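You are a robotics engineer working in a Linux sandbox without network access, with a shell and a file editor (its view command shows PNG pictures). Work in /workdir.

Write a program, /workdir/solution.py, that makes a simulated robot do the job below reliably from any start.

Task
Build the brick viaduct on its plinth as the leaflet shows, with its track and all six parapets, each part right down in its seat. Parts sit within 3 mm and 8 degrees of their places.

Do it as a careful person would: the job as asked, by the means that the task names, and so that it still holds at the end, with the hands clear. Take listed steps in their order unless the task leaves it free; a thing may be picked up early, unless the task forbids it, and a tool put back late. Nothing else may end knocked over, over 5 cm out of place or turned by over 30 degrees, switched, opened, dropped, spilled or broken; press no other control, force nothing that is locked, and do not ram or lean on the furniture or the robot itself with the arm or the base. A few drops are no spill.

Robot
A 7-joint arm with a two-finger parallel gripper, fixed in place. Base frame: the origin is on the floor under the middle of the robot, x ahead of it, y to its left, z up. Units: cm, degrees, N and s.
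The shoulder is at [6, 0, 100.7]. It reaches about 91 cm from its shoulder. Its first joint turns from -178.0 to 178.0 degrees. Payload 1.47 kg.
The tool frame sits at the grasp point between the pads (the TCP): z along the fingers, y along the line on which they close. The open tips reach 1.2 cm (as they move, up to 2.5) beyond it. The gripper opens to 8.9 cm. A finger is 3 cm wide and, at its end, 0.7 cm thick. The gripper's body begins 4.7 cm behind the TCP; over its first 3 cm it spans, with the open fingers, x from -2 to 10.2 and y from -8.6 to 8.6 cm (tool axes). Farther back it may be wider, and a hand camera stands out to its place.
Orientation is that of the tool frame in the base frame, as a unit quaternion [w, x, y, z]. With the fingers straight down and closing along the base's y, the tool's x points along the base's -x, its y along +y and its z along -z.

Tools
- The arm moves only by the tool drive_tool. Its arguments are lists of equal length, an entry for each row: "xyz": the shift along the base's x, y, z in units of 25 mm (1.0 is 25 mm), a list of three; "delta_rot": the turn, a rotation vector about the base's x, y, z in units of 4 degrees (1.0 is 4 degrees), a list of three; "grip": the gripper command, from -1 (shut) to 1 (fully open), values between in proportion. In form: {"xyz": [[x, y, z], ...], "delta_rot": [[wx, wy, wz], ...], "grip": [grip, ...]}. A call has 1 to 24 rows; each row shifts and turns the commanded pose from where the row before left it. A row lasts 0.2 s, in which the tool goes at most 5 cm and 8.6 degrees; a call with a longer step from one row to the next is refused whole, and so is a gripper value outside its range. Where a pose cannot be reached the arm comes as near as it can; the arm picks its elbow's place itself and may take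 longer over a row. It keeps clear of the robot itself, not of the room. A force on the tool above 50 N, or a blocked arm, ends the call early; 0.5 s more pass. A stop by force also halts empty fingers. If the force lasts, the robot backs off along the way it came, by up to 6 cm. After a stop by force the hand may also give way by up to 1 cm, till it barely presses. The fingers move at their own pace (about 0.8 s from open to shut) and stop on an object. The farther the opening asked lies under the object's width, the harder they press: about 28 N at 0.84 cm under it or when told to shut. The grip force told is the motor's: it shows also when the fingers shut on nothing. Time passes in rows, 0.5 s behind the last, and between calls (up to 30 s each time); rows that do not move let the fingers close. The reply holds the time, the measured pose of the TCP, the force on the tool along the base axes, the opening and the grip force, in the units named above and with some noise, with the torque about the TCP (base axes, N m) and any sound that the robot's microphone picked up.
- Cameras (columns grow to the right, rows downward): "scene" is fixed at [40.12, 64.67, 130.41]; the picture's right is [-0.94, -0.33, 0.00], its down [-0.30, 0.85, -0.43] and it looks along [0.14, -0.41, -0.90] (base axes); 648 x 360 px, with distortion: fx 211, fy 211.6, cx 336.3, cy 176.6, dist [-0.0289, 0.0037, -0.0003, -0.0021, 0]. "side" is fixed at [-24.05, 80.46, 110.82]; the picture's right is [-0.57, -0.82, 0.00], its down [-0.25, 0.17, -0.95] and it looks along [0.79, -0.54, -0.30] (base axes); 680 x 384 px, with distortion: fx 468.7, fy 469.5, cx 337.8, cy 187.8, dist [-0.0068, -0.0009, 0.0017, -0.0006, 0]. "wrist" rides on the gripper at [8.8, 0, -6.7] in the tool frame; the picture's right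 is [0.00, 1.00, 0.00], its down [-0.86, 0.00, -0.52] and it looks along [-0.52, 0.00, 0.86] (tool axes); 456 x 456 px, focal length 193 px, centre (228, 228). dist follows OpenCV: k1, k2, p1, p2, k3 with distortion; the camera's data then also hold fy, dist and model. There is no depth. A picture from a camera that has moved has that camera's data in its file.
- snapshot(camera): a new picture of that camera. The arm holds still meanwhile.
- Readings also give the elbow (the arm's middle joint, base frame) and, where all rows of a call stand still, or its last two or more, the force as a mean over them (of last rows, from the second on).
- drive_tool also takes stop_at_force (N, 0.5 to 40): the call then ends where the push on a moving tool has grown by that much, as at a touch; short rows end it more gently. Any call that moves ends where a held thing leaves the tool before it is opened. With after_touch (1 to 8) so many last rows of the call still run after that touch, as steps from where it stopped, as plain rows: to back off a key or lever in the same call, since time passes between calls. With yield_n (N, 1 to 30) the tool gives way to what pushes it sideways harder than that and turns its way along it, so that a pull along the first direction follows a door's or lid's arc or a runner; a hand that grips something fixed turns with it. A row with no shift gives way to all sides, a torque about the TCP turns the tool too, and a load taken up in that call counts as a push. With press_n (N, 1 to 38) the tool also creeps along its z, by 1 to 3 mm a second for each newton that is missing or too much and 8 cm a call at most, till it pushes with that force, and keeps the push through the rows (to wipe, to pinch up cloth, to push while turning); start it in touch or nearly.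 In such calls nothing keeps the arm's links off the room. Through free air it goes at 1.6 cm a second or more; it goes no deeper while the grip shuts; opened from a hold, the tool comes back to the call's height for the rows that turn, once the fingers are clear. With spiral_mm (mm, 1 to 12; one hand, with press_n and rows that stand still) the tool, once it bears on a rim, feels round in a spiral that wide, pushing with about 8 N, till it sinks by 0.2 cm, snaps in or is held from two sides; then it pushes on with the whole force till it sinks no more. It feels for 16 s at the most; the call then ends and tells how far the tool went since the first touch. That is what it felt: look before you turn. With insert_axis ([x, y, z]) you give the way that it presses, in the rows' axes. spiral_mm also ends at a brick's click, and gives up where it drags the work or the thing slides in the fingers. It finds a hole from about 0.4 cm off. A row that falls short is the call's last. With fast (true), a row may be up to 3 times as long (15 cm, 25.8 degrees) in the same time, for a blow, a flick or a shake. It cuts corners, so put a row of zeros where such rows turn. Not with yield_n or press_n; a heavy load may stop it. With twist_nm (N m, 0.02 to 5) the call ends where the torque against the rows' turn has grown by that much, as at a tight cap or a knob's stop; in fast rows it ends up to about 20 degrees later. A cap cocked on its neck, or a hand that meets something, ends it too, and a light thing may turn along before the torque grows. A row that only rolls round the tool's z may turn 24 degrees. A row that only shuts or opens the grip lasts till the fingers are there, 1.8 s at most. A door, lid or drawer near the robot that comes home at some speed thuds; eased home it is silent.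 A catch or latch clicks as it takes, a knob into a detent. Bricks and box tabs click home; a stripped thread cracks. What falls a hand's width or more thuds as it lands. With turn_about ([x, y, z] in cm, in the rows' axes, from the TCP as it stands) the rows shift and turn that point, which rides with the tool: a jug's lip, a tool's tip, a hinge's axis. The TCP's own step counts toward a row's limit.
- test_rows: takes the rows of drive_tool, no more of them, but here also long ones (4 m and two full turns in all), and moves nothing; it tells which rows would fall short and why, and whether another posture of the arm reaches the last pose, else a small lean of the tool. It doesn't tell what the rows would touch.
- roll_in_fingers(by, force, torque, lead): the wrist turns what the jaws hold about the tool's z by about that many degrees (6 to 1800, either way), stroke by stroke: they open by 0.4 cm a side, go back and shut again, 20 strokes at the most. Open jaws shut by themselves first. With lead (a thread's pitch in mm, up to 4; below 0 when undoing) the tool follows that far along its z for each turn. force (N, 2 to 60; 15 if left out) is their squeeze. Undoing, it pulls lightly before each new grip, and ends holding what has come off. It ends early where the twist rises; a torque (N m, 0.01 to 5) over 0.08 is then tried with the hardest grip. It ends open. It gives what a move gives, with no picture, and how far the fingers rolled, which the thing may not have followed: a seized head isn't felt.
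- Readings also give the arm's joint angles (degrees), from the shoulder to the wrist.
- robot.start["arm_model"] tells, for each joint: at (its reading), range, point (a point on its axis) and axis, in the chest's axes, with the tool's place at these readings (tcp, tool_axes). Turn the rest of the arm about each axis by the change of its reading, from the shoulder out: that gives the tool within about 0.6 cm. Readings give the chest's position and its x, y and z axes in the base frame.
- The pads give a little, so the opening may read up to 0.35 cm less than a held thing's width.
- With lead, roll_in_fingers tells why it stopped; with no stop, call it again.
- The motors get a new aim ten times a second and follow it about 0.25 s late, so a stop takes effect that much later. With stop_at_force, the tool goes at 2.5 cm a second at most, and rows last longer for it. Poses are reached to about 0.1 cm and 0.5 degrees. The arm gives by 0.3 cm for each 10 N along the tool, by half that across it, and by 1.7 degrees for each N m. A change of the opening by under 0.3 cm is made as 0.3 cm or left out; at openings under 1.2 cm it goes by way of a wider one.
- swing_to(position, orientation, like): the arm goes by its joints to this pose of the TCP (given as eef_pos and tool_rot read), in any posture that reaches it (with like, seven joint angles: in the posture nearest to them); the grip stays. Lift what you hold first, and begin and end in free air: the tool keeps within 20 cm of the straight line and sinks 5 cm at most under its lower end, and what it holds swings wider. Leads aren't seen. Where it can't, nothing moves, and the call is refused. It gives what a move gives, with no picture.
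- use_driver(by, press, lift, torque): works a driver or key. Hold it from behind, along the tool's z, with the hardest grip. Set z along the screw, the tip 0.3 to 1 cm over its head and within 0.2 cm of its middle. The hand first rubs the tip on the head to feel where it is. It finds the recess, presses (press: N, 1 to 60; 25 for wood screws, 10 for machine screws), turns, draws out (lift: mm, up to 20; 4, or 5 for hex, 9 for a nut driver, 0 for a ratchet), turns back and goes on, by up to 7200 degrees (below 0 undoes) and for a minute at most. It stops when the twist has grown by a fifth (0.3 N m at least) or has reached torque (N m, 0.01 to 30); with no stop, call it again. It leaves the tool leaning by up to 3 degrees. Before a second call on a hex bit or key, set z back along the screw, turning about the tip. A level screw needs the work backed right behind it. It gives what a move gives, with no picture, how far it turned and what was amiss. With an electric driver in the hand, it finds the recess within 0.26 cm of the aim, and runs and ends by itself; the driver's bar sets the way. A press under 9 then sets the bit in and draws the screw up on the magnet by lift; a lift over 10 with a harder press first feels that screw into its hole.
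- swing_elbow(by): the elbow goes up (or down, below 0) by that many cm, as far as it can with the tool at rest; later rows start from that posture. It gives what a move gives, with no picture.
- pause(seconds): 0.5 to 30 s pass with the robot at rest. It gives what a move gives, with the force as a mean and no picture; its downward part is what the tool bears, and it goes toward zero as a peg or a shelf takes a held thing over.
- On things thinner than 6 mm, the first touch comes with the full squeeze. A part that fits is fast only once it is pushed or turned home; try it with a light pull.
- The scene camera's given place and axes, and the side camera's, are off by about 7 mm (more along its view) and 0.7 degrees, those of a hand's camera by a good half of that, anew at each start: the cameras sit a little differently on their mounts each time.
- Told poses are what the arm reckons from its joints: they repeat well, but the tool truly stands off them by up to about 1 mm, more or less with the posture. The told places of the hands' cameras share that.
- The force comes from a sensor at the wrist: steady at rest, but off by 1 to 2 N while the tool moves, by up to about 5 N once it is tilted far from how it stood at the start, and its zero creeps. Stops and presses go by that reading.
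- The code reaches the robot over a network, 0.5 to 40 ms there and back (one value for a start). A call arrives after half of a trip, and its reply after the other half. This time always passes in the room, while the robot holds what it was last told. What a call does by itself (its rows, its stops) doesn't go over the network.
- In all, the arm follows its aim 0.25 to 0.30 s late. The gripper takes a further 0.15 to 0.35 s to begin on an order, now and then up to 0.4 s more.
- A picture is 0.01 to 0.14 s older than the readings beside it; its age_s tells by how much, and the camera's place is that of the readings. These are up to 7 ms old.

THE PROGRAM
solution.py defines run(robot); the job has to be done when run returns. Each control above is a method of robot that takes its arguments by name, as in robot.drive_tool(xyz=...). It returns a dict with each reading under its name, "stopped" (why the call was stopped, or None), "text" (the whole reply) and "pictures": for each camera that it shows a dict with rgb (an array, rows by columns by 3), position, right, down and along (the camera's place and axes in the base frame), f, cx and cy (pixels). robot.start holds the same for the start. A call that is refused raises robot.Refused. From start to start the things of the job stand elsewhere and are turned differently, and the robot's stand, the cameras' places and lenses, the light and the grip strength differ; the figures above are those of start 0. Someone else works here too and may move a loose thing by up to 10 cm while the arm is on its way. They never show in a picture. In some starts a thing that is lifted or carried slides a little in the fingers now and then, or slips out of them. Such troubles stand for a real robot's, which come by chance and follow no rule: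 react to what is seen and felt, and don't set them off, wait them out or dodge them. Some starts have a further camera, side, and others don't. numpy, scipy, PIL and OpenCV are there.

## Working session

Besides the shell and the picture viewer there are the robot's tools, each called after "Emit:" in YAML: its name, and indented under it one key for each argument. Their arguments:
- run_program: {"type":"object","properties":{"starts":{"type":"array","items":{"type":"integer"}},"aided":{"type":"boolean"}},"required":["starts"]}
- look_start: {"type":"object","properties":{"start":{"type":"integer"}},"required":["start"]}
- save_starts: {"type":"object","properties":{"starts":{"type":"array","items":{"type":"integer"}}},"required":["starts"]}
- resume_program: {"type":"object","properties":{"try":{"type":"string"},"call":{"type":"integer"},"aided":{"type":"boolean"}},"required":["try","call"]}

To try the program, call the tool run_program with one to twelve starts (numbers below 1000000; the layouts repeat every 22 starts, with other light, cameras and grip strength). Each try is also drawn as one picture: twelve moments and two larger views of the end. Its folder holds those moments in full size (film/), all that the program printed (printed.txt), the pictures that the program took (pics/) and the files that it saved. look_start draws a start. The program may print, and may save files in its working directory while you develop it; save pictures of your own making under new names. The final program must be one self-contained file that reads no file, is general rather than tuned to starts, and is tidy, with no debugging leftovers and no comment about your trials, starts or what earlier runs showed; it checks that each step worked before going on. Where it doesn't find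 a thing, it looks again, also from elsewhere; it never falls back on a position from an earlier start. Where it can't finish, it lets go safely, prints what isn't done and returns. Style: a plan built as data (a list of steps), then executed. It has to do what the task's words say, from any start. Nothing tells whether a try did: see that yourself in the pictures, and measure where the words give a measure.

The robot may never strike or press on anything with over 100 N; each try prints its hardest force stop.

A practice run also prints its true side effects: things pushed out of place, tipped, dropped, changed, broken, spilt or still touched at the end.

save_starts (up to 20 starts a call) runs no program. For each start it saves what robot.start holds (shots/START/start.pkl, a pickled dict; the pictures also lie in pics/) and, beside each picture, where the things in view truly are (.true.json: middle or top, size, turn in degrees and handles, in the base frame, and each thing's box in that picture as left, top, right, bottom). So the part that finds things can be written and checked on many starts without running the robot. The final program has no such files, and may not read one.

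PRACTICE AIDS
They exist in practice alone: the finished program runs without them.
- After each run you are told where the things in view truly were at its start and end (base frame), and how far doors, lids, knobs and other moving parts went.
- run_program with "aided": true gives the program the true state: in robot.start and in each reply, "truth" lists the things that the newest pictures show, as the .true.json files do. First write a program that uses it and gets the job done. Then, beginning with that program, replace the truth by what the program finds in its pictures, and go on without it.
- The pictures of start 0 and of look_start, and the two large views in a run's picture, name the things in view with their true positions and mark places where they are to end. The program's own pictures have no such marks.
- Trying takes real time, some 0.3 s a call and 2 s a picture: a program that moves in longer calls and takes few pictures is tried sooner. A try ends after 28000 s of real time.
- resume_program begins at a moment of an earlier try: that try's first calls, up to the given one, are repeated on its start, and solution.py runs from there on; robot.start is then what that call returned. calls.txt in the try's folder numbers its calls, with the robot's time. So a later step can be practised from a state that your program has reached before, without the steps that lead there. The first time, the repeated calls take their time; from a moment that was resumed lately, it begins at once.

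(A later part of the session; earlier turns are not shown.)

```bash
cd /workdir; cat src/d_view.py src/e_find.py
```

```text
# ------------------------------------------------------------------------------------ pictures

def read_map(image, pixels):
    pixels = pixels.astype(np.float32)
    return cv2.remap(image, pixels[..., 0], pixels[..., 1], cv2.INTER_CUBIC, borderMode=cv2.BORDER_REPLICATE)


class View:
    """A picture with its camera, and the maps that the searches read."""

    def __init__(self, picture, camera, tool=None, opening=OPEN):
        rgb = np.ascontiguousarray(picture["rgb"])
        self.camera, self.tool = camera, tool
        self.lens = np.array([(picture["f"], 0, picture["cx"] - 0.5),
                              (0, picture.get("fy", picture["f"]), picture["cy"] - 0.5), (0, 0, 1)])
        if picture.get("dist") is not None:
            rgb = cv2.undistort(rgb, self.lens, np.asarray(picture["dist"], float))
        self.height, self.width = rgb.shape[:2]
        smooth = cv2.GaussianBlur(rgb.astype(np.float32), (0, 0), 0.6)
        self.tone = np.sqrt(smooth + 8)
        logs = np.log(cv2.GaussianBlur(smooth, (0, 0), 0.5) + 2)
        self.chroma = (logs[..., 0] - logs[..., 1]) + 1j * (logs[..., 1] - logs[..., 2])
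        self.trust = np.clip((smooth[..., 1] - 12) / 30, 0, 1)
        slope = (cv2.Sobel(self.tone, -1, 1, 0) + 1j * cv2.Sobel(self.tone, -1, 0, 1)) / 8
        grain = (slope ** 2).sum(2) / ((np.abs(slope) ** 2).sum(2) + 0.3 ** 2)
        self.grain = cv2.GaussianBlur(grain.real, (0, 0), 0.8) + 1j * cv2.GaussianBlur(grain.imag, (0, 0), 0.8)
        self.free = np.zeros(rgb.shape[:2], np.uint8)
        self.free[4:-4, 4:-4] = 1
        if tool is not None:
            self._mask_hand(opening)

    def _mask_hand(self, opening):
        boxes = finger_boxes(opening)
        boxes[:, 0, 2] = np.maximum(boxes[:, 0, 2], -6)
        for corners in box_corners(boxes):
            self.fill(self.free, apply(self.tool, corners), 0)
        self.free[int(self.lens[1, 2] + 0.7 * self.lens[1, 1]):] = 0
        self.free = cv2.erode(self.free, np.ones((5, 5)))

    @property
    def eye(self):
        return self.camera[:3, 3]

    def projection(self):
        return self.lens @ invert(self.camera)[:3]

    def project(self, points):
        rays = apply(self.projection(), points)
        return rays[..., :2] / np.maximum(rays[..., 2:], 1e-3), rays[..., 2]

    def pixels_under(self, poses, points):
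        """Rows and columns of the points at each of the poses; what is out of view lands on the rim."""
        matrices = (self.projection() @ poses).astype(np.float32)
        rays = matrices[:, :, :3] @ points.T.astype(np.float32) + matrices[:, :, 3:]
        pixels = rays[:, :2] / np.maximum(rays[:, 2:], 1e-3) + 0.5
        return pixels[:, 1].clip(0, self.height - 1).astype(int), pixels[:, 0].clip(0, self.width - 1).astype(int)

    def at(self, image, points):
        return image[self.pixels_under(np.eye(4)[None], points)][0]

    def shows(self, points):
        return self.at(self.free, points) > 0

    def fill(self, image, corners, value):
        pixels, depth = self.project(corners)
        if depth.min() > 1:
            cv2.fillConvexPoly(image, cv2.convexHull(np.int32(pixels * 8 + 0.5)), int(value), cv2.LINE_8, 3)

    def flatten(self, image, plane, size):
        """The image as it lies on a plane, whose pose is scaled to take cells to places."""
        return cv2.warpPerspective(image, self.projection() @ plane[:, (0, 1, 3)], size,
                                   flags=cv2.INTER_LINEAR | cv2.WARP_INVERSE_MAP)

    def unhidden(self, body, points, others):
        """Which points, given in the body's frame, show in the picture."""
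        world = apply(body.pose, points)
        seen = self.shows(world)
        for other in [body] + self.in_front(body, others):
            back = invert(other.pose)
            seen[seen] = ~hidden(other.shape.boxes, apply(back, world[seen]), apply(back, self.eye))
        return seen

    def in_front(self, body, others):
        """The others that may hide some of the body."""
        middle, reach = body.middle, np.linalg.norm(body.shape.size) / 2
        line, near = self.eye - middle, []
        for other in others:
            offset = other.middle - middle
            off_line = offset - line * np.clip(offset @ line / (line @ line), 0, 1)
            if np.linalg.norm(off_line) < reach + np.linalg.norm(other.shape.size) / 2:
                near.append(other)
        return near

    def edges_of(self, body, others=(), outline=False):
        """The body's edge points that show, and the normal to each edge in the picture."""
        points, along, out = body.shape.edges.transpose(1, 0, 2)
        seen = self.unhidden(body, points + 0.02 * out, others)
        if outline:
            to_eye = unit(apply(invert(body.pose), self.eye) - points)
            seen &= np.abs((out * to_eye).sum(1)) < np.abs((np.cross(out, along) * to_eye).sum(1))
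        points, along = points[seen], along[seen]
        run = self.project(apply(body.pose, points + 0.01 * along))[0] - self.project(apply(body.pose, points))[0]
        return points, unit(run)[:, ::-1] * (-1, 1), np.linalg.norm(run, axis=1) * 100

    def find_edges(self, image, pixels, normals, radius):
        """How far along each normal the nearest clear step in the image lies, and how clear it is."""
        steps = np.arange(-radius - 1, radius + 1.01, 0.5)
        lines = pixels[:, None] + steps[:, None] * normals[:, None]
        sideways = normals[:, None, ::-1] * (-1.5, 1.5)
        profile = sum(read_map(image, lines + side * sideways) for side in (-1, 0, 1)) / 3
        profile = profile.reshape(*lines.shape[:2], -1)
        slope, steps = np.linalg.norm(profile[:, 2:] - profile[:, :-2], axis=2), steps[1:-1]
        before, here, after = slope[:, :-2], slope[:, 1:-1], slope[:, 2:]
        merit = ((here >= after) & (here > before)) * np.minimum(here, 0.8) * np.exp(-1.4 * (steps[1:-1] / radius) ** 2)
        pick = np.arange(len(pixels)), merit.argmax(1)
        before, here, after = before[pick], here[pick], after[pick]
        offset = steps[pick[1] + 1] + 0.25 * (before - after) / np.minimum(before - 2 * here + after, -1e-6)
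        found = merit[pick] > 0
        return np.where(found, offset, 0), found * np.clip((here - 0.1) / 0.4, 0, 1)


def fixed_view(picture):
    return View(picture, frame(np.column_stack([picture[axis] for axis in ("right", "down", "along")]),
                               picture["position"]))


def edge_equations(view, body, others, radius, image=None):
    """Weighted normal equations' rows for a small motion of the body, in the base frame."""
    points, normals, _ = view.edges_of(body, others, outline=image is not None)
    if not len(points):
        return np.zeros((0, 3)), np.zeros((0, 3)), np.zeros(0), np.zeros(0)
    world = apply(body.pose, points)
    pixels, depth = view.project(world)
    offset, clear = view.find_edges(view.tone if image is None else image, pixels, normals, radius)
    rows = view.projection()[:, :3]
    pull = (normals @ rows[:2] - (normals * pixels).sum(1)[:, None] * rows[2]) / depth[:, None]
    return world, pull, offset, clear


def twist(step):
    return shift(step[:3]) @ spin(np.degrees(step[3:]))


FREE = (1, 1, 1, 15, 15, 15)
LEVEL = (1, 1, 0.005, 0.05, 0.05, 15)


def fit_edges(body, views, others=(), slack=FREE, axes=np.eye(3), radii=(3, 2, 2, 1.5, 1.5)):
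    """Draws the body's edges onto those in the pictures.

    slack tells how far (cm and degrees, along and about the axes) it is expected to be off.
    Returns the body and the share of its visible edges that the pictures bear out.
    """
    basis = np.kron(np.eye(2), axes)
    prior = basis @ np.diag(1 / np.r_[slack[:3], np.radians(slack[3:])] ** 2) @ basis.T
    moved, support = np.zeros(6), 0.0
    for radius in radii:
        world, pull, offset, clear = map(np.concatenate, zip(*(edge_equations(v, body, others, radius) for v in views)))
        if len(world) < 8:
            return body, 0.0
        rows = np.hstack([pull, np.cross(world - body.middle, pull)])
        step = np.zeros(6)
        for _ in range(3):
            weight = clear / (1 + ((offset - rows @ step) * 3 / radius) ** 2)
            step = np.linalg.solve((rows.T * weight) @ rows + prior, rows.T @ (weight * offset) - prior @ moved)
        moved += step
        body = body.at(about(body.middle, twist(step)) @ body.pose)
        support = np.mean(np.minimum(2 * clear, 1) * np.exp(-((offset - rows @ step) / 0.9) ** 2))
    return body, support


def green_of(view):
    lean = view.chroma.imag - view.chroma.real
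    return np.clip((lean - 0.25) / 0.25, 0, 1) * (view.chroma.real < 0.14) * view.free


def spot_plinth(views, middle, span, heights, cell):
    """The best match of a green slab flanked by blue: its site frame and the match, 0 to 1."""
    size = int(2 * span / cell)
    across = np.arange(-int(22 / cell), int(22 / cell) + 1) * cell
    colours = [np.dstack([green_of(v), (v.chroma.real < -0.04) * (v.chroma.imag < 0) * v.free, v.free])
               .astype(np.float32) for v in views]
    best = (-1, None)
    for height in heights:
        plane = shift(middle[0] - span, middle[1] - span, height) @ np.diag([cell, cell, 1, 1])
        total = sum(view.flatten(image, plane, (size, size)) for view, image in zip(views, colours))
        green, blue = (total[..., i] / np.maximum(total[..., 2], 1) for i in (0, 1))
        for yaw in np.radians(np.arange(0, 180, 3)):
            u = np.abs(across * np.cos(yaw) + across[:, None] * np.sin(yaw))
            v = np.abs(across[:, None] * np.cos(yaw) - across * np.sin(yaw))
            slab, flanks = (u < 17.8) & (v < 5), (u < 18) & (v > 6.5) & (v < 10)
            border = (u < 20.5) & (v < 8) & ~slab
            match = (cv2.filter2D(green, -1, slab / slab.sum() - border / border.sum(), borderType=0)
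                     + 0.5 * cv2.filter2D(blue, -1, flanks / flanks.sum(), borderType=0)) / 1.3
            _, score, _, (column, row) = cv2.minMaxLoc(match)
            if score > best[0]:
                best = (score, shift(apply(plane, np.array([column, row, -2.2]))) @ spin(Z, np.degrees(yaw)))
    score, site = best
    return (site if site[:2, 1] @ site[:2, 3] > 0 else site @ spin(Z, 180)), score


def calibrate(site, views, height=None):
    """Fits the plinth and the camera's seat on the hand together, and corrects the views."""
    if height is not None:
        site = shift(0, 0, height - site[2, 3]) @ site
    lawns = [cv2.GaussianBlur(3 * green_of(view).astype(np.float32), (0, 0), 1) for view in views]
    prior = np.diag(1 / np.array([3, 3, 3 if height is None else 1e-4, 1e-5, 1e-5, 0.1] + [0.5] * 3 + [0.01] * 3) ** 2)
    moved = np.zeros(12)
    for radius in (14, 10, 7, 5, 4, 3, 2, 2, 1.5, 1.5):
        parts = []
        for view, lawn in zip(views, lawns):
            rough = radius > 3
            world, pull, offset, clear = edge_equations(
                view, Body(LAWN if rough else PLINTH, site), (), radius, lawn if rough else None)
            turn = view.camera[:3, :3]
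            parts.append((np.hstack([pull, np.cross(world - site[:3, 3], pull),
                                     -pull @ turn, -np.cross(world - view.eye, pull) @ turn]), offset, clear))
        rows, offset, clear = map(np.concatenate, zip(*parts))
        step = np.zeros(12)
        for _ in range(4):
            weight = clear / (1 + ((offset - rows @ step) * 3 / radius) ** 2)
            step = np.linalg.solve((rows.T * weight) @ rows + prior, rows.T @ (weight * offset) - prior @ moved)
        moved += step
        site = about(site[:3, 3], twist(step[:6])) @ site
        for view in views:
            view.camera = view.camera @ twist(step[6:])
    support = np.mean(np.minimum(2 * clear, 1) * np.exp(-((offset - rows @ step) / 0.9) ** 2))
    return site, invert(views[0].tool) @ views[0].camera, support


def pose_of(reading):
    w, x, y, z = reading["tool_rot"]
    return frame(Rotation.from_quat([x, y, z, w]).as_matrix(), reading["eef_pos"])


def wrist_view(picture, reading, mount):
    """The picture's own axes give the tool's turn more finely than the reading does."""
    axes = np.column_stack([picture[axis] for axis in ("right", "down", "along")])
    tool = frame(Rotation.from_matrix(axes @ CAMERA_MOUNT[:3, :3].T).as_matrix(), reading["eef_pos"])
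    return View(picture, tool @ mount, tool, reading["width"])


# ------------------------------------------------------------------------------- finding parts

AREA = np.array([(-62.0, -24.0), (62.0, 18.0)])
HUES = np.array([0, 0.25 + 0.255j, 0.48 + 0.36j, 0.28 + 0.42j, 0, 0.38 + 0.56j, 0.03 + 1j])
LEVELS = (-BOARD_THICKNESS, 0.0, 0.7, 2.2)
FACES = [np.eye(4), spin(X, 90), spin(Y, 90)]


def palette_of(site, views):
    """The chroma of each material in this light, from that of the board, the lawn and the table."""
    def median(xs, ys, z):
        points = apply(site, np.array(list(itertools.product(xs, ys, [z])), float))
        seen = np.concatenate([view.at(view.chroma, points[view.shows(points)]) for view in views])
        return np.median(seen.real) + 1j * np.median(seen.imag)

    board = median(range(-17, 18, 2), (-11, -9, -7, 7, 9), 0)
    palette = board + HUES * abs(median(range(-17, 18, 2), (-4, 4), 2.2) - board)
    palette[TABLE] = median((-49, -47, -45, 45, 47, 49), range(-22, 12, 2), -BOARD_THICKNESS)
    return palette


def levelled(body, height):
    """The body set flat on its lowest face at that height."""
    axes = body.pose[:3, :3]
    up = np.abs(axes[2]).argmax()
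    body = body.at(about(body.middle, aligning(axes[:, up] * np.sign(axes[2, up]), Z)) @ body.pose)
    return body.at(shift(0, 0, height - body.bottom) @ body.pose)


def turned_over(body):
    """The poses that fill the same room as the body's but differ from it."""
    axes = (X, Y, Z) if body.kind == "abutment" else (X,)
    return [body.at(body.pose @ about(body.shape.middle, spin(axis, 180))) for axis in axes]


def plausible(body, colour, support):
    """A parapet's thin sides take on the colour of what is near them."""
    return colour > (-0.35 if body.kind == "parapet" else 0.2) and support > 0.45


class Ground:
    """The height, in the site, of what loose parts can rest on."""
    CELL = 0.05

    def __init__(self, site, bodies):
        self.to_cells = np.diag([1 / self.CELL, 1 / self.CELL, 1, 1]) @ shift(*-AREA[0], 0) @ invert(site)
        heights = np.full(np.int32((AREA[1] - AREA[0]) / self.CELL)[::-1], -BOARD_THICKNESS, np.float32)
        boxes = [apply(self.to_cells @ body.pose, corners) for body in [Body(BOARD_TILES, site)] + list(bodies)
                 for corners in box_corners(body.shape.boxes)]
        for corners in sorted(boxes, key=lambda box: box[:, 2].max()):
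            cv2.fillConvexPoly(heights, cv2.convexHull(np.int32(corners[:, :2])), corners[:, 2].max())
        self.lowest, self.highest = cv2.erode(heights, np.ones((7, 7))), cv2.dilate(heights, np.ones((7, 7)))

    def height_at(self, x, y):
        column, row = np.int32((np.clip((x, y), AREA[0], AREA[1] - 1) - AREA[0]) / self.CELL)
        return round(float(self.lowest[row, column]), 2)

    def misfit(self, shape, poses):
        """How far the shape floats or is sunk at each of the poses."""
        matrices = self.to_cells @ poses
        x, y, z = (matrices[:, :3, :3] @ shape.edges[::2, 0].T + matrices[:, :3, 3:]).transpose(1, 0, 2)
        cells = y.astype(int).clip(0, len(self.lowest) - 1), x.astype(int).clip(0, self.lowest.shape[1] - 1)
        return np.maximum((self.lowest[cells] - z).max(1), (z - self.highest[cells]).min(1)).clip(0)


class Evidence:
    """Tells for each pixel how much better a part's material fits it than what is known to be there."""

    def __init__(self, views, site, palette, fixed, grounded=True):
        self.views, self.site, self.palette, self.known = views, site, palette, list(fixed)
        self.gains, self.best_views = {view: self._gain_of(view) for view in views}, {}
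        self.ground = Ground(site, fixed) if grounded else None
        self.slots = [part("parapet", site @ shift(x, y, 0.3)) for x in (25.6, 37.4) for y in (-9, -13, -17)]

    def _paint(self, view):
        paint = np.full(view.free.shape, 255, np.uint8)
        for x, y in itertools.product(range(-64, 64, 8), range(-24, 24, 8)):
            view.fill(paint, apply(self.site, CORNERS * (8, 8, 0) + (x, y, -BOARD_THICKNESS)), TABLE)
        for x, z in itertools.product(range(-24, 24, 8), range(-2, 30, 4)):
            view.fill(paint, apply(self.site @ LEAFLET_POSE, CORNERS * (8, 0, 4) + (x, 0, z)), 255)
        boxes = [(apply(body.pose, corners), material) for body in [Body(BOARD_TILES, self.site)] + self.known
                 for corners, material in zip(box_corners(body.shape.boxes), body.shape.materials)]
        for corners, material in sorted(boxes, key=lambda box: box[0][:, 2].max()):
            view.fill(paint, corners, material)
        return paint

    def _gain_of(self, view):
        redder = np.maximum(view.chroma.real - self.palette[BRICK].real - 0.03, 0)
        chroma = (view.chroma - redder * (1 + 0.16j)).astype(np.complex64)
        noise = 1.5 / view.tone[..., 1] ** 2

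        def likeness(colour, spread):
            return np.exp(-0.5 * (np.abs(chroma - colour) / (spread + noise)) ** 2)

        paint = self._paint(view)
        colours = self.palette.astype(np.complex64)
        first, second = (colours[np.minimum(change(paint, np.ones((3, 3))), GRASS)] for change in (cv2.erode, cv2.dilate))
        blend = np.clip(((chroma - first) * np.conj(second - first)).real / (np.abs(second - first) ** 2 + 1e-6), 0, 1)
        behind = np.where(paint <= GRASS, 0.25 + likeness(first + blend * (second - first), 0.03), 1)
        gain = np.zeros((STONE + 1, *paint.shape), np.float32)
        for material in (GRAVEL, BRICK, STONE):
            fit = 0.1 + likeness(colours[material], 0.07 if material == BRICK else 0.05)
            gain[material] = (fit - behind) / (fit + behind) * view.trust * view.free
        gain[BOARD] = view.free
        return gain

    def explain(self, body):
        """Takes the pixels of a body that has been found out of the evidence."""
        self.known.append(body)
        for view, gain in self.gains.items():
            covered = np.zeros_like(view.free)
            for corners in box_corners(body.shape.boxes):
                view.fill(covered, apply(body.pose, corners), 1)
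            gain[:, cv2.dilate(covered, np.ones((3, 3))) > 0] = 0

    def views_on(self, body):
        """The few views that show most of the place where the body is."""
        cell = tuple(np.round(body.middle[:2] / 6))
        if cell not in self.best_views:
            points = np.r_[6 * np.array(cell), self.site[2, 3]] + np.vstack([CORNERS * 8, CORNERS * 4 + 2]) - (4, 4, 0)
            self.best_views[cell] = sorted(self.views, key=lambda view: -(
                view.shows(points) / np.linalg.norm(points - view.eye, axis=1) ** 2).sum())[:6]
        return self.best_views[cell]

    def weigh(self, body, poses):
        """For poses near the body's: the colour evidence, the area seen and the edge evidence."""
        points, normals, materials, area = body.shape.skin
        colour, seen, lines = np.zeros((3, len(poses)))
        for view in self.views_on(body):
            gain = self.gains[view]
            to_eye = np.einsum("nji,nj->ni", poses[:, :3, :3], view.eye - poses[:, :3, 3]) - body.shape.middle
            front = ~hidden(body.shape.boxes, points + 0.01 * normals, apply(invert(body.pose), view.eye))
            facing = area * np.maximum(unit(to_eye) @ normals[front].T, 0)
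            rows, columns = view.pixels_under(poses, points[front])
            colour += (gain[materials[front], rows, columns] * facing).sum(1)
            seen += (gain[BOARD, rows, columns] * facing).sum(1)
            edge, across, _ = view.edges_of(body)
            rows, columns = view.pixels_under(poses, edge)
            lines += ((view.grain[rows, columns] * gain[BOARD, rows, columns]) @ (across @ (1, -1j)) ** 2).real
        return colour, seen, lines * body.shape.step

    def score(self, body, poses=None):
        poses = body.pose[None] if poses is None else poses
        colour, seen, lines = self.weigh(body, poses)
        misfit = (self.ground.misfit(body.shape, poses) - 0.15).clip(0, 2) if self.ground else 0
        return colour + 0.15 * lines - 0.4 * seen * misfit

    def seeds(self, kind, area, count, cell=0.4):
        """Rough poses where the pictures agree on something of the part's colour and size."""
        shape = SHAPES[kind]
        size = tuple(np.int32((area[1] - area[0]) / cell))
        images = [cv2.merge([gain[np.unique(shape.materials)].max(0), gain[BOARD]]) for gain in self.gains.values()]

        @functools.cache
        def layer(z):
            plane = self.site @ shift(*area[0], z) @ np.diag([cell, cell, 1, 1])
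            total = sum(view.flatten(image, plane, size) for view, image in zip(self.views, images))
            return total[..., 0] / (total[..., 1] + 1)

        heights, across, found = np.arange(-0.9, 30, 0.6), np.arange(-18, 19) * cell, []
        for face, level in itertools.product(FACES, {*LEVELS, self.ground.height_at(0, 1.6)}):
            length, width, height = np.abs(face[:3, :3]) @ shape.size
            if height > 4 * min(length, width) and kind != "pier":
                continue
            slab = np.mean([layer(z) for z in heights[(heights > level) & (heights < level + max(height, 0.7))]], 0)
            matches = np.array([cv2.filter2D(slab, -1, np.float32(
                (np.abs(across * np.cos(yaw) + across[:, None] * np.sin(yaw)) < length / 2)
                & (np.abs(across[:, None] * np.cos(yaw) - across * np.sin(yaw)) < width / 2)))
                for yaw in np.radians(range(0, 180, 10))]) * cell ** 2 / (length * width)
            best = matches.max(0)
            for row, column in zip(*np.nonzero((best > 0.02) & (best == cv2.dilate(best, np.ones((7, 7)))))):
                place = np.r_[area[0] + cell * np.array([column, row]), level + height / 2]
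                if level < 1 or (np.abs(place[:2]) < PLINTH.hull[1, :2]).all():
                    turn = spin(Z, 10 * matches[:, row, column].argmax()) @ face
                    found.append((best[row, column], part(kind, self.site @ shift(place) @ turn @ shift(-shape.middle))))
        found = [body for _, body in sorted(found, key=lambda item: -item[0])[:12 * count]]
        chosen = []
        for body in sorted(found, key=lambda body: -self.score(body)[0]):
            if sum(np.linalg.norm(body.middle - other.middle) < 3 for other in chosen) < 2:
                chosen.append(body)
        return chosen[:2 * count]

    def search(self, body, pivot=None, reach=0.6, rounds=6):
        """Climbs to the best pose near a rough one; with a pivot, only across and about that axis."""
        lever = np.linalg.norm(body.shape.size * (1 - np.eye(3)), axis=1) / 2
        axis = np.arange(3) == pivot
        spread = np.diag(np.r_[np.ones(3), 1 / lever] * reach * (np.r_[~axis, axis] if axis.any() else 1)) ** 2
        for _ in range(rounds):
            steps = RANDOM.multivariate_normal(np.zeros(6), spread, 60 if axis.any() else 150)
            motions = np.tile(np.eye(4), (len(steps), 1, 1))
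            motions[:, :3, :3], motions[:, :3, 3] = Rotation.from_rotvec(steps[:, 3:]).as_matrix(), steps[:, :3]
            scores = self.score(body, body.pose @ about(body.shape.middle, motions))
            best = steps[np.argsort(-scores)[:len(steps) // 10]]
            body = body.at(body.pose @ about(body.shape.middle, twist(best.mean(0))))
            spread = 0.25 * spread + 0.75 * best.T @ best / len(best)
        return body

    def settle(self, body):
        """Fits the edges, either way up, and flat on whatever it may stand on if that fits as well."""
        views = self.views_on(body)
        ways = sorted([body] + turned_over(body), key=lambda way: -self.score(way)[0] * (1 + 0.05 * way.pose[2, 2]))[:2]
        ways += [self.search(way, rounds=10) for way in ways]
        fits = [fit_edges(way, views, self.known, radii=(2, 1.5, 1.5)) for way in ways]
        flats = []
        for (way, _), level in itertools.product(fits, LEVELS):
            flat = levelled(way, self.site[2, 3] + level)
            if (flat.distance(way) < 0.9 and self.ground.misfit(flat.shape, flat.pose[None])[0] < 0.06
                    and all(flat.distance(other) > 0.15 for other in flats)):
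                flats.append(flat)
        for flat in flats:
            flat, support = fit_edges(flat, views, self.known, LEVEL, radii=(2, 1.5, 1.5))
            fits.append((flat, support + 0.1))
        for slot in self.slots:
            if body.kind == "parapet" and abs(body.pose[2, 2]) > 0.9 and np.linalg.norm(slot.middle - body.middle) < 1:
                flat, support = fit_edges(slot, views, self.known, np.multiply(LEVEL, 0.1), radii=(2, 1.5))
                fits.append((flat, support + 0.2))

        def merit(fit):
            colour, seen, _ = self.weigh(fit[0], fit[0].pose[None])
            misfit = self.ground.misfit(body.shape, fit[0].pose[None])[0]
            return fit[1] + 0.5 * colour[0] / (seen[0] + 1e-6) - 0.5 * max(misfit - 0.12, 0) + 0.08 * fit[0].pose[2, 2]
        return max(fits, key=merit)[0]

    def quality(self, body):
        """How well the colours and the edges bear a body out, each from 0 to 1, and the area seen."""
        colour, seen, _ = self.weigh(body, body.pose[None])
        support = fit_edges(body, self.views_on(body), self.known, (0.01,) * 6, radii=(2,))[1]
        return colour[0] / (0.6 * seen[0] + 1e-6), support, seen[0]

    def confirm(self, *rivals):
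        """The best of these readings of one thing, if the pictures bear it out; it then counts as known."""
        body = max(map(self.settle, rivals), key=self.score)
        colour, support, seen = self.quality(body)
        if DEBUG: DEBUG(self, body)
        if plausible(body, colour, support) and seen > body.shape.size.max():
            self.explain(body)
            return body
        return None

    def find(self, missing, area, likely):
        """Looks for the missing kinds, also at likely poses: big parts before parapets, the plainest first."""
        found = []
        for group in ([kind for kind in missing if kind != "parapet"], [kind for kind in missing if kind == "parapet"]):
            wanted = None
            while group and len(group) != wanted:
                wanted = len(group)
                rough = [self.search(seed, np.abs(seed.pose[2, :3]).argmax()) for kind in sorted(set(group))
                         for seed in self.seeds(kind, area, group.count(kind) + 1)] + self.slots + likely
                while rough := [body for body in rough if body.kind in group
                                and all(clearance(body.hull(), other.hull()) > -0.4 for other in found)]:
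                    scores, rough = zip(*sorted(((self.score(body)[0], body) for body in rough), key=lambda pair: -pair[0]))
                    if scores[0] < 0:
                        break
                    rivals = [rough[0]] + [body for score, body in zip(scores[1:], rough[1:]) if score > 0.4 * scores[0]
                                           and clearance(body.hull(), rough[0].hull()) < -0.4][:3]
                    rough = [body for body in rough if body not in rivals]
                    if body := self.confirm(*rivals):
                        found.append(body)
                        group.remove(body.kind)
        return found

DEBUG=None
```

```bash
cd /workdir; cat src/f_arm.py src/g_world.py
```

```text
# ------------------------------------------------------------------------------------- the arm

class Setback(Exception):
    """Something went otherwise than planned; it names the body, if any, that needs a fresh look."""

    def __init__(self, message, body=None):
        super().__init__(message)
        self.body = body


class Arm:
    """The arm's kinematics, with the elbow up and in the arm's plane."""
    DRIVEN = [0, 1, 3, 4, 5, 6]

    def __init__(self, start):
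        model, chest = start["arm_model"], frame(np.transpose(start["chest axes"]), start["chest position"])
        self.zero, self.limits = np.array(model["at"]), np.array(model["range"]) + (5, -5)
        self.limits[3] = 42, 158
        self.points, self.axes = apply(chest, np.array(model["point"])), np.array(model["axis"]) @ chest[:3, :3].T
        self.tool = chest @ frame(np.transpose(model["tool_axes"]), model["tcp"])

    def forward(self, angles):
        """The tool's pose, and each joint's place and axis."""
        pose, points, axes = np.eye(4), np.empty((7, 3)), np.empty((7, 3))
        for joint, (point, axis, angle) in enumerate(zip(self.points, self.axes, angles - self.zero)):
            points[joint], axes[joint] = apply(pose, point), pose[:3, :3] @ axis
            turn = spin(axis, angle)
            turn[:3, 3] = point - turn[:3, :3] @ point
            pose = pose @ turn
        return pose @ self.tool, points, axes

    def solve(self, pose, near=None):
        """Joint angles for the pose, or None."""
        if near is None:
            x, y = (pose[:3, 3] - 25 * pose[:3, 2] - self.points[0])[:2]
            angles = np.array([np.degrees(np.arctan2(y, x)), 10, 0, 100, 0, 70, 0])
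            tool, _, axes = self.forward(angles)
            angles[6] = turn_between(aligning(tool[:3, 2], pose[:3, 2]) @ tool, pose) @ pose[:3, 2] * (axes[6] @ tool[:3, 2])
        else:
            angles = np.array(near, float)
        for _ in range(25):
            tool, points, axes = self.forward(angles)
            error = np.r_[pose[:3, 3] - tool[:3, 3], 30 * cv2.Rodrigues(pose[:3, :3] @ tool[:3, :3].T)[0][:, 0]]
            if np.abs(error).max() < 0.03:
                angles[6] = (angles[6] + 180) % 360 - 180 if near is None else angles[6]
                return angles if ((angles > self.limits[:, 0]) & (angles < self.limits[:, 1])).all() else None
            moves = np.hstack([np.cross(axes, tool[:3, 3] - points), 30 * axes])[self.DRIVEN]
            step = np.degrees(moves @ np.linalg.solve(moves.T @ moves + np.eye(6), error))
            angles[self.DRIVEN] += step * min(1, 25 / np.abs(step).max())
            angles[3] = min(angles[3], self.limits[3, 1] + 1)
            if angles[3] < self.limits[3, 0] - 15:
                break
        return None

    def strain(self, angles):
        """A cost for postures that are nearly stretched, folded or wound up."""
        return max(angles[3] - 145, 55 - angles[3], 20 - abs(angles[5]), abs(angles[6]) - 155, 0) / 15

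    def forearm(self, angles):
        elbow, wrist = self.forward(angles)[1][3:5]
        reach = np.linalg.norm(wrist - elbow)
        return solids(np.array([[(-6, -6, 0), (6, 6, reach + 5)]]), shift(elbow) @ aligning(Z, unit(wrist - elbow)))

    def rise(self, pose, angles, height):
        """Poses and angles on a way straight up to that height, drawn in where the reach ends."""
        way = [(pose, angles)]
        while pose[2, 3] < height - 0.5:
            inward = unit((self.points[0] - pose[:3, 3]) * (1, 1, 0))
            for pull in (0, 0.7, 1.5, 3, -1.5):
                above = shift(pull * inward + min(3, height - pose[2, 3]) * Z) @ pose
                if (solved := self.solve(above, angles)) is not None:
                    break
            else:
                break
            pose, angles = above, solved
            way.append((pose, angles))
        return way


def between(start, end, step=1.0):
    """Poses along the straight way from one pose to another, ends included."""
    move, turn = end[:3, 3] - start[:3, 3], turn_between(start, end)
    count = int(np.ceil(max(np.linalg.norm(move) / step, np.linalg.norm(turn) / 8, 1e-3)))
    return [shift(share * move) @ about(start[:3, 3], spin(turn, share)) @ start for share in np.linspace(0, 1, count + 1)]


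class Hand:
    """Moves the hand, and keeps the commanded pose and what is held (as a body in the tool frame)."""

    def __init__(self, robot):
        self.robot, self.arm, self.reading = robot, Arm(robot.start), robot.start
        self.aim, self.order, self.held = self.pose, OPEN, None

    @property
    def pose(self):
        return pose_of(self.reading)

    @property
    def angles(self):
        return np.array(self.reading["joint angles"])

    @property
    def load(self):
        return self.held.at(self.pose @ self.held.pose)

    def solids(self, poses):
        rows = solids(hand_boxes(self.reading["width"]), poses)
        return rows if self.held is None else np.concatenate([rows, solids(self.held.shape.boxes, poses @ self.held.pose)])

    def _note(self, reading):
        self.reading = reading
        let_slip = reading["width"] < self.order + 0.2 or "left the tool" in (reading["stopped"] or "")
        if self.held is not None and let_slip:
            lost, self.held = self.load, None
            raise Setback(f"a {lost.kind} has left the fingers", lost)

    def _rows(self, rows, **options):
        return self.robot.drive_tool(xyz=[list(move / 2.5) for move, _ in rows],
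                                     delta_rot=[list(turn / 4) for _, turn in rows],
                                     grip=[2 * self.order / OPEN - 1] * len(rows), **options)

    def drive(self, *goals, step=4.0, touch=None):
        """Goes straight from pose to pose. With touch, it ends at that force, and tells whether it did."""
        way = [self.aim]
        for goal in goals:
            way += between(way[-1], goal, step)[1:]
        for first in range(0, len(way) - 1, 24):
            leg = way[first:first + 25]
            reading = self._rows([(b[:3, 3] - a[:3, 3], turn_between(a, b)) for a, b in itertools.pairwise(leg)],
                                 **({"stop_at_force": touch} if touch else {}))
            self.aim, reached = leg[-1], pose_of(reading)
            if touch and reading["stopped"]:
                along = unit(leg[-1][:3, 3] - leg[0][:3, 3])
                self.aim = shift(along * (along @ (reached - self.aim)[:3, 3])) @ self.aim
            elif reading["stopped"] or np.linalg.norm((reached - self.aim)[:3, 3]) > 1:
                self.aim = reached
                self._note(reading)
                raise Setback("the hand fell short")
            self._note(reading)
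            if reading["stopped"]:
                return True
        return False

    def nudge(self, *offset, **options):
        return self.drive(shift(*offset) @ self.aim, **options)

    def sink_to(self, level, beyond=0.4):
        """Sinks till it touches, gently near the level where that is due; tells how much higher it was."""
        for stop, step in ((level + 1.0, 0.3), (level - beyond, 0.12)):
            if self.aim[2, 3] > stop + 0.1 and self.nudge(0, 0, stop - self.aim[2, 3], step=step, touch=2.5):
                return self.pose[2, 3] - level
        return -np.inf

    def feel(self, obstacles, beyond=0.4):
        """Sinks onto the obstacles; tells how much higher they are than thought."""
        rows, level = self.solids(self.aim), self.aim[2, 3]
        while (gap := clearance(rows, obstacles)) > 0.003:
            rows[:, 0, 2] -= gap
            level -= gap
        return self.sink_to(level, beyond)

    def centre_on(self, goal):
        """Goes to a pose and takes out what the arm has missed it by."""
        self.drive(goal, step=2.0)
        miss = (goal - self.pose)[:3, 3]
        if np.linalg.norm(miss[:2]) > 0.06:
            self.nudge(miss)

    def grip(self, opening):
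        opening, self.held = float(np.clip(opening, 0, OPEN)), None
        if opening != self.order:
            self.order = opening
            self.reading = self._rows([(np.zeros(3), np.zeros(3))])

    def _swing(self, arc, angles):
        """Swings by the joints to the arc's end, or else follows the arc by rows."""
        x, y, z, w = Rotation.from_matrix(arc[-1][:3, :3]).as_quat()
        try:
            reading = self.robot.swing_to(position=list(arc[-1][:3, 3]), orientation=[w, x, y, z], like=list(angles))
        except self.robot.Refused:
            self.drive(*arc[1:], step=3.5)
            return
        self.aim = pose_of(reading) if reading["stopped"] else arc[-1]
        self._note(reading)
        if reading["stopped"]:
            raise Setback("a swing was stopped")

    def travel(self, goal, obstacles):
        """Swings to a pose, rising first and sinking last no more than the obstacles need."""
        if (final := self.arm.solve(goal)) is None:
            raise Setback("a pose is out of reach")
        lowest = min(self.aim[2, 3], goal[2, 3])
        for height in lowest + np.arange(0, 37, 4):
            up, down = self.arm.rise(self.aim, self.angles, height), self.arm.rise(goal, final, height)
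            start, (top, end) = up[-1][1], down[-1]
            count = int(np.abs(end - start).max() / 4) + 3
            arc = np.array([self.arm.forward(angles)[0] for angles in np.linspace(start, end, count)[:-1]] + [top])
            if clearance(self.solids(arc), obstacles) > (2.0 if count > 8 else 1.2):
                self.drive(*(pose for pose, _ in up[1:]), step=3.5)
                self._swing(arc, end)
                self.drive(*(pose for pose, _ in down[-2::-1]), step=3.5)
                return
        raise Setback("there is no free way")

    def look(self, mount):
        return wrist_view(self.robot.snapshot(camera="wrist")["pictures"]["wrist"], self.reading, mount)

    def viewpoint(self, target, eye, obstacles):
        """The handiest tool pose that has the camera near the eye and the target clear of the fingers."""
        inward = unit((self.arm.points[0] - eye) * (1, 1, 0))
        for offset in (0, 3 * inward, -4 * inward, 6 * inward + 2 * Z, 5 * Z, 10 * inward + 3 * Z, 15 * inward + 3 * Z):
            options = []
            for heading, tilt in itertools.product(range(0, 360, 20), (0, 12, 24, 36, 48)):
                turn = spin(Z, heading) @ spin(X, 180) @ spin(Y, tilt)
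                pose = shift(eye + offset - apply(turn, CAMERA_MOUNT[:3, 3])) @ turn
                x, y, z = apply(invert(pose @ CAMERA_MOUNT), target)
                aside, below = np.degrees(np.arctan2((x, y), z))
                if abs(aside) < 22 and -30 < below < 2:
                    roll = np.linalg.norm(turn_between(self.aim, pose))
                    options.append((abs(aside) / 15 + abs(below + 12) / 15 + tilt / 40 + roll / 70, pose))
            for _, pose in sorted(options, key=lambda option: option[0]):
                if clearance(self.solids(pose), obstacles) > 2.2 and (angles := self.arm.solve(pose)) is not None:
                    if self.arm.strain(angles) < 0.8:
                        return pose
        return None


# ---------------------------------------------------------------------------- what stands where

SURROUNDINGS = np.array([box for box, _ in block(BOARD_X, BOARD_Y, (-5, 0)) + block(90, (-25, 70), (-9, -BOARD_THICKNESS))])
UNSEEN = np.array([box for box, _ in block((-62, -17), (-24, 18), (0, 13)) + block((17, 62), (-24, 18), (0, 9))])


class World:
    """The site, the loose parts and the seated ones, as the hand camera has seen them."""

    def __init__(self, hand, plan):
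        self.hand, self.plan = hand, plan
        self.site, self.mount, self.palette = None, CAMERA_MOUNT, None
        self.loose, self.fresh, self.seated, self.surveyed = [], [], {}, False

    def fixed(self):
        return fixtures(self.site) + list(self.seated.values())

    def missing(self):
        kinds = [step.kind for step in self.plan]
        for body in self.loose + list(self.seated.values()) + [self.hand.held] * (self.hand.held is not None):
            kinds.remove(body.kind)
        return kinds

    def open_steps(self):
        """The steps that are not done and have all that they rest on."""
        return [step for step in self.plan
                if step.name not in self.seated and all(name in self.seated for name in step.rests_on)]

    def obstacles(self, without=None):
        rows = [solids(SURROUNDINGS, self.site), solids(LEAFLET, self.site @ LEAFLET_POSE)]
        rows += [body.solids() for body in self.fixed()] + [body.hull() for body in self.loose if body is not without]
        return np.concatenate(rows + [solids(UNSEEN, self.site)] * (not self.surveyed))

    def views_of(self, target, distance, bearings, slant=27):
        """Pictures of a place from these bearings in the site, each that many degrees from overhead."""
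        views, obstacles = [], self.obstacles()
        for bearing in bearings:
            direction = self.site[:3, :3] @ apply(spin(Z, bearing) @ spin(Y, slant), Z)
            pose = self.hand.viewpoint(target, target + distance * direction, obstacles)
            if pose is not None:
                self.hand.travel(pose, obstacles)
                views.append(self.hand.look(self.mount))
        return views

    def views_at(self, x, y, distance, bearings):
        return self.views_of(apply(self.site, np.array([x, y, 1.0])), distance, bearings)

    def locate(self):
        """Finds the plinth: roughly from the room's cameras, then from the hand, all round if need be."""
        pictures = self.hand.robot.start["pictures"]
        guesses = [spot_plinth([fixed_view(pictures[name])], (40, 0), 75, range(65, 92, 3), 1.25)[0]
                   for name in ("scene", "side") if name in pictures]
        guesses += [spin(Z, bearing) @ shift(58, 0, guesses[0][2, 3]) @ spin(Z, -90) for bearing in (0, 45, -45)]
        for self.site in guesses:
            views = self.views_at(0, 0, 34, (-90, 180, 0))
            if len(views) < 2:
                continue
            site, match = spot_plinth(views, self.site[:2, 3], 32, self.site[2, 3] + np.arange(-5, 6, 1.0), 0.6)
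            if match > 0.6:
                self.site, self.mount, support = calibrate(site, views)
                if support > 0.4:
                    return views
        raise Setback("the plinth is not to be seen")

    def feel_board(self):
        """Touches the board with the shut fingers, which tells its height better than pictures do."""
        self.hand.grip(0)
        above = self.site @ shift(3, -9.5, 2.5 + tip_reach(0)) @ spin(Z, -90) @ spin(X, 180)
        self.hand.travel(above if self.hand.arm.solve(above) is not None else above @ spin(Z, 90), self.obstacles())
        rise = self.hand.feel(solids(SURROUNDINGS, self.site), beyond=0.8)
        self.hand.nudge(0, 0, 3)
        self.hand.grip(OPEN)
        return self.site[2, 3] + (rise if abs(rise) < 0.6 else 0)

    def tour(self, turn=0):
        views = []
        for x in (36, 0, -36):
            bearings = (-90, 90) if x == 0 else (-90, -20, 50, 130, 200)
            views += self.views_at(x, -8 if x == 0 else -5, 29, np.add(bearings, turn))
        return views

    def explore(self):
        """Finds the board, sets the hand camera by it and finds the parts."""
        views = self.locate()
        height = self.feel_board()
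        views += self.tour()
        self.site, self.mount, _ = calibrate(self.site, views, height)
        self.palette = palette_of(self.site, views)
        self.review(views, AREA)
        self.surveyed = True

    def survey(self, turn):
        """Looks over the whole table anew."""
        self.hand.grip(OPEN)
        self.review(self.tour(turn), AREA)

    def review(self, views, area, suspect=None):
        """Checks the loose parts against the pictures and looks in the area for those that are gone."""
        evidence = Evidence(views, self.site, self.palette, self.fixed())
        before, self.loose = self.loose, []
        for body in sorted(before, key=lambda body: -body.shape.size.prod()):
            colour, support, seen = evidence.quality(body)
            plain = seen > 2 * np.sort(body.shape.size)[1:].prod()
            if body is suspect or (plain and not plausible(body, colour, support)):
                body = evidence.confirm(body)
            else:
                evidence.explain(body)
            self.loose += [body] * (body is not None)
        seats = [part(step.kind, self.site @ step.place) for step in self.open_steps()]
        self.loose += evidence.find(self.missing(), area, seats)

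    def inspect(self, body, turn=0):
        """Looks closely where a part should be; returns it as now seen, or None if it is not there."""
        self.hand.grip(OPEN)
        x, y, _ = apply(invert(self.site), body.middle)
        fall = body.bottom - self.site[2, 3] - Ground(self.site, self.fixed()).height_at(x, y)
        target = body.middle - Z * fall * (body not in self.loose)
        views = self.views_of(target, 18 + body.shape.size.max() / 3, np.add((-170, -80, 10), turn))
        if views:
            self.review(views, np.clip([(x - 16, y - 16), (x + 16, y + 16)], *AREA), body)
        self.fresh = [other for other in self.loose if other.kind == body.kind and np.linalg.norm(other.middle - target) < 3]
        return min(self.fresh, key=lambda other: np.linalg.norm(other.middle - target), default=None)
```

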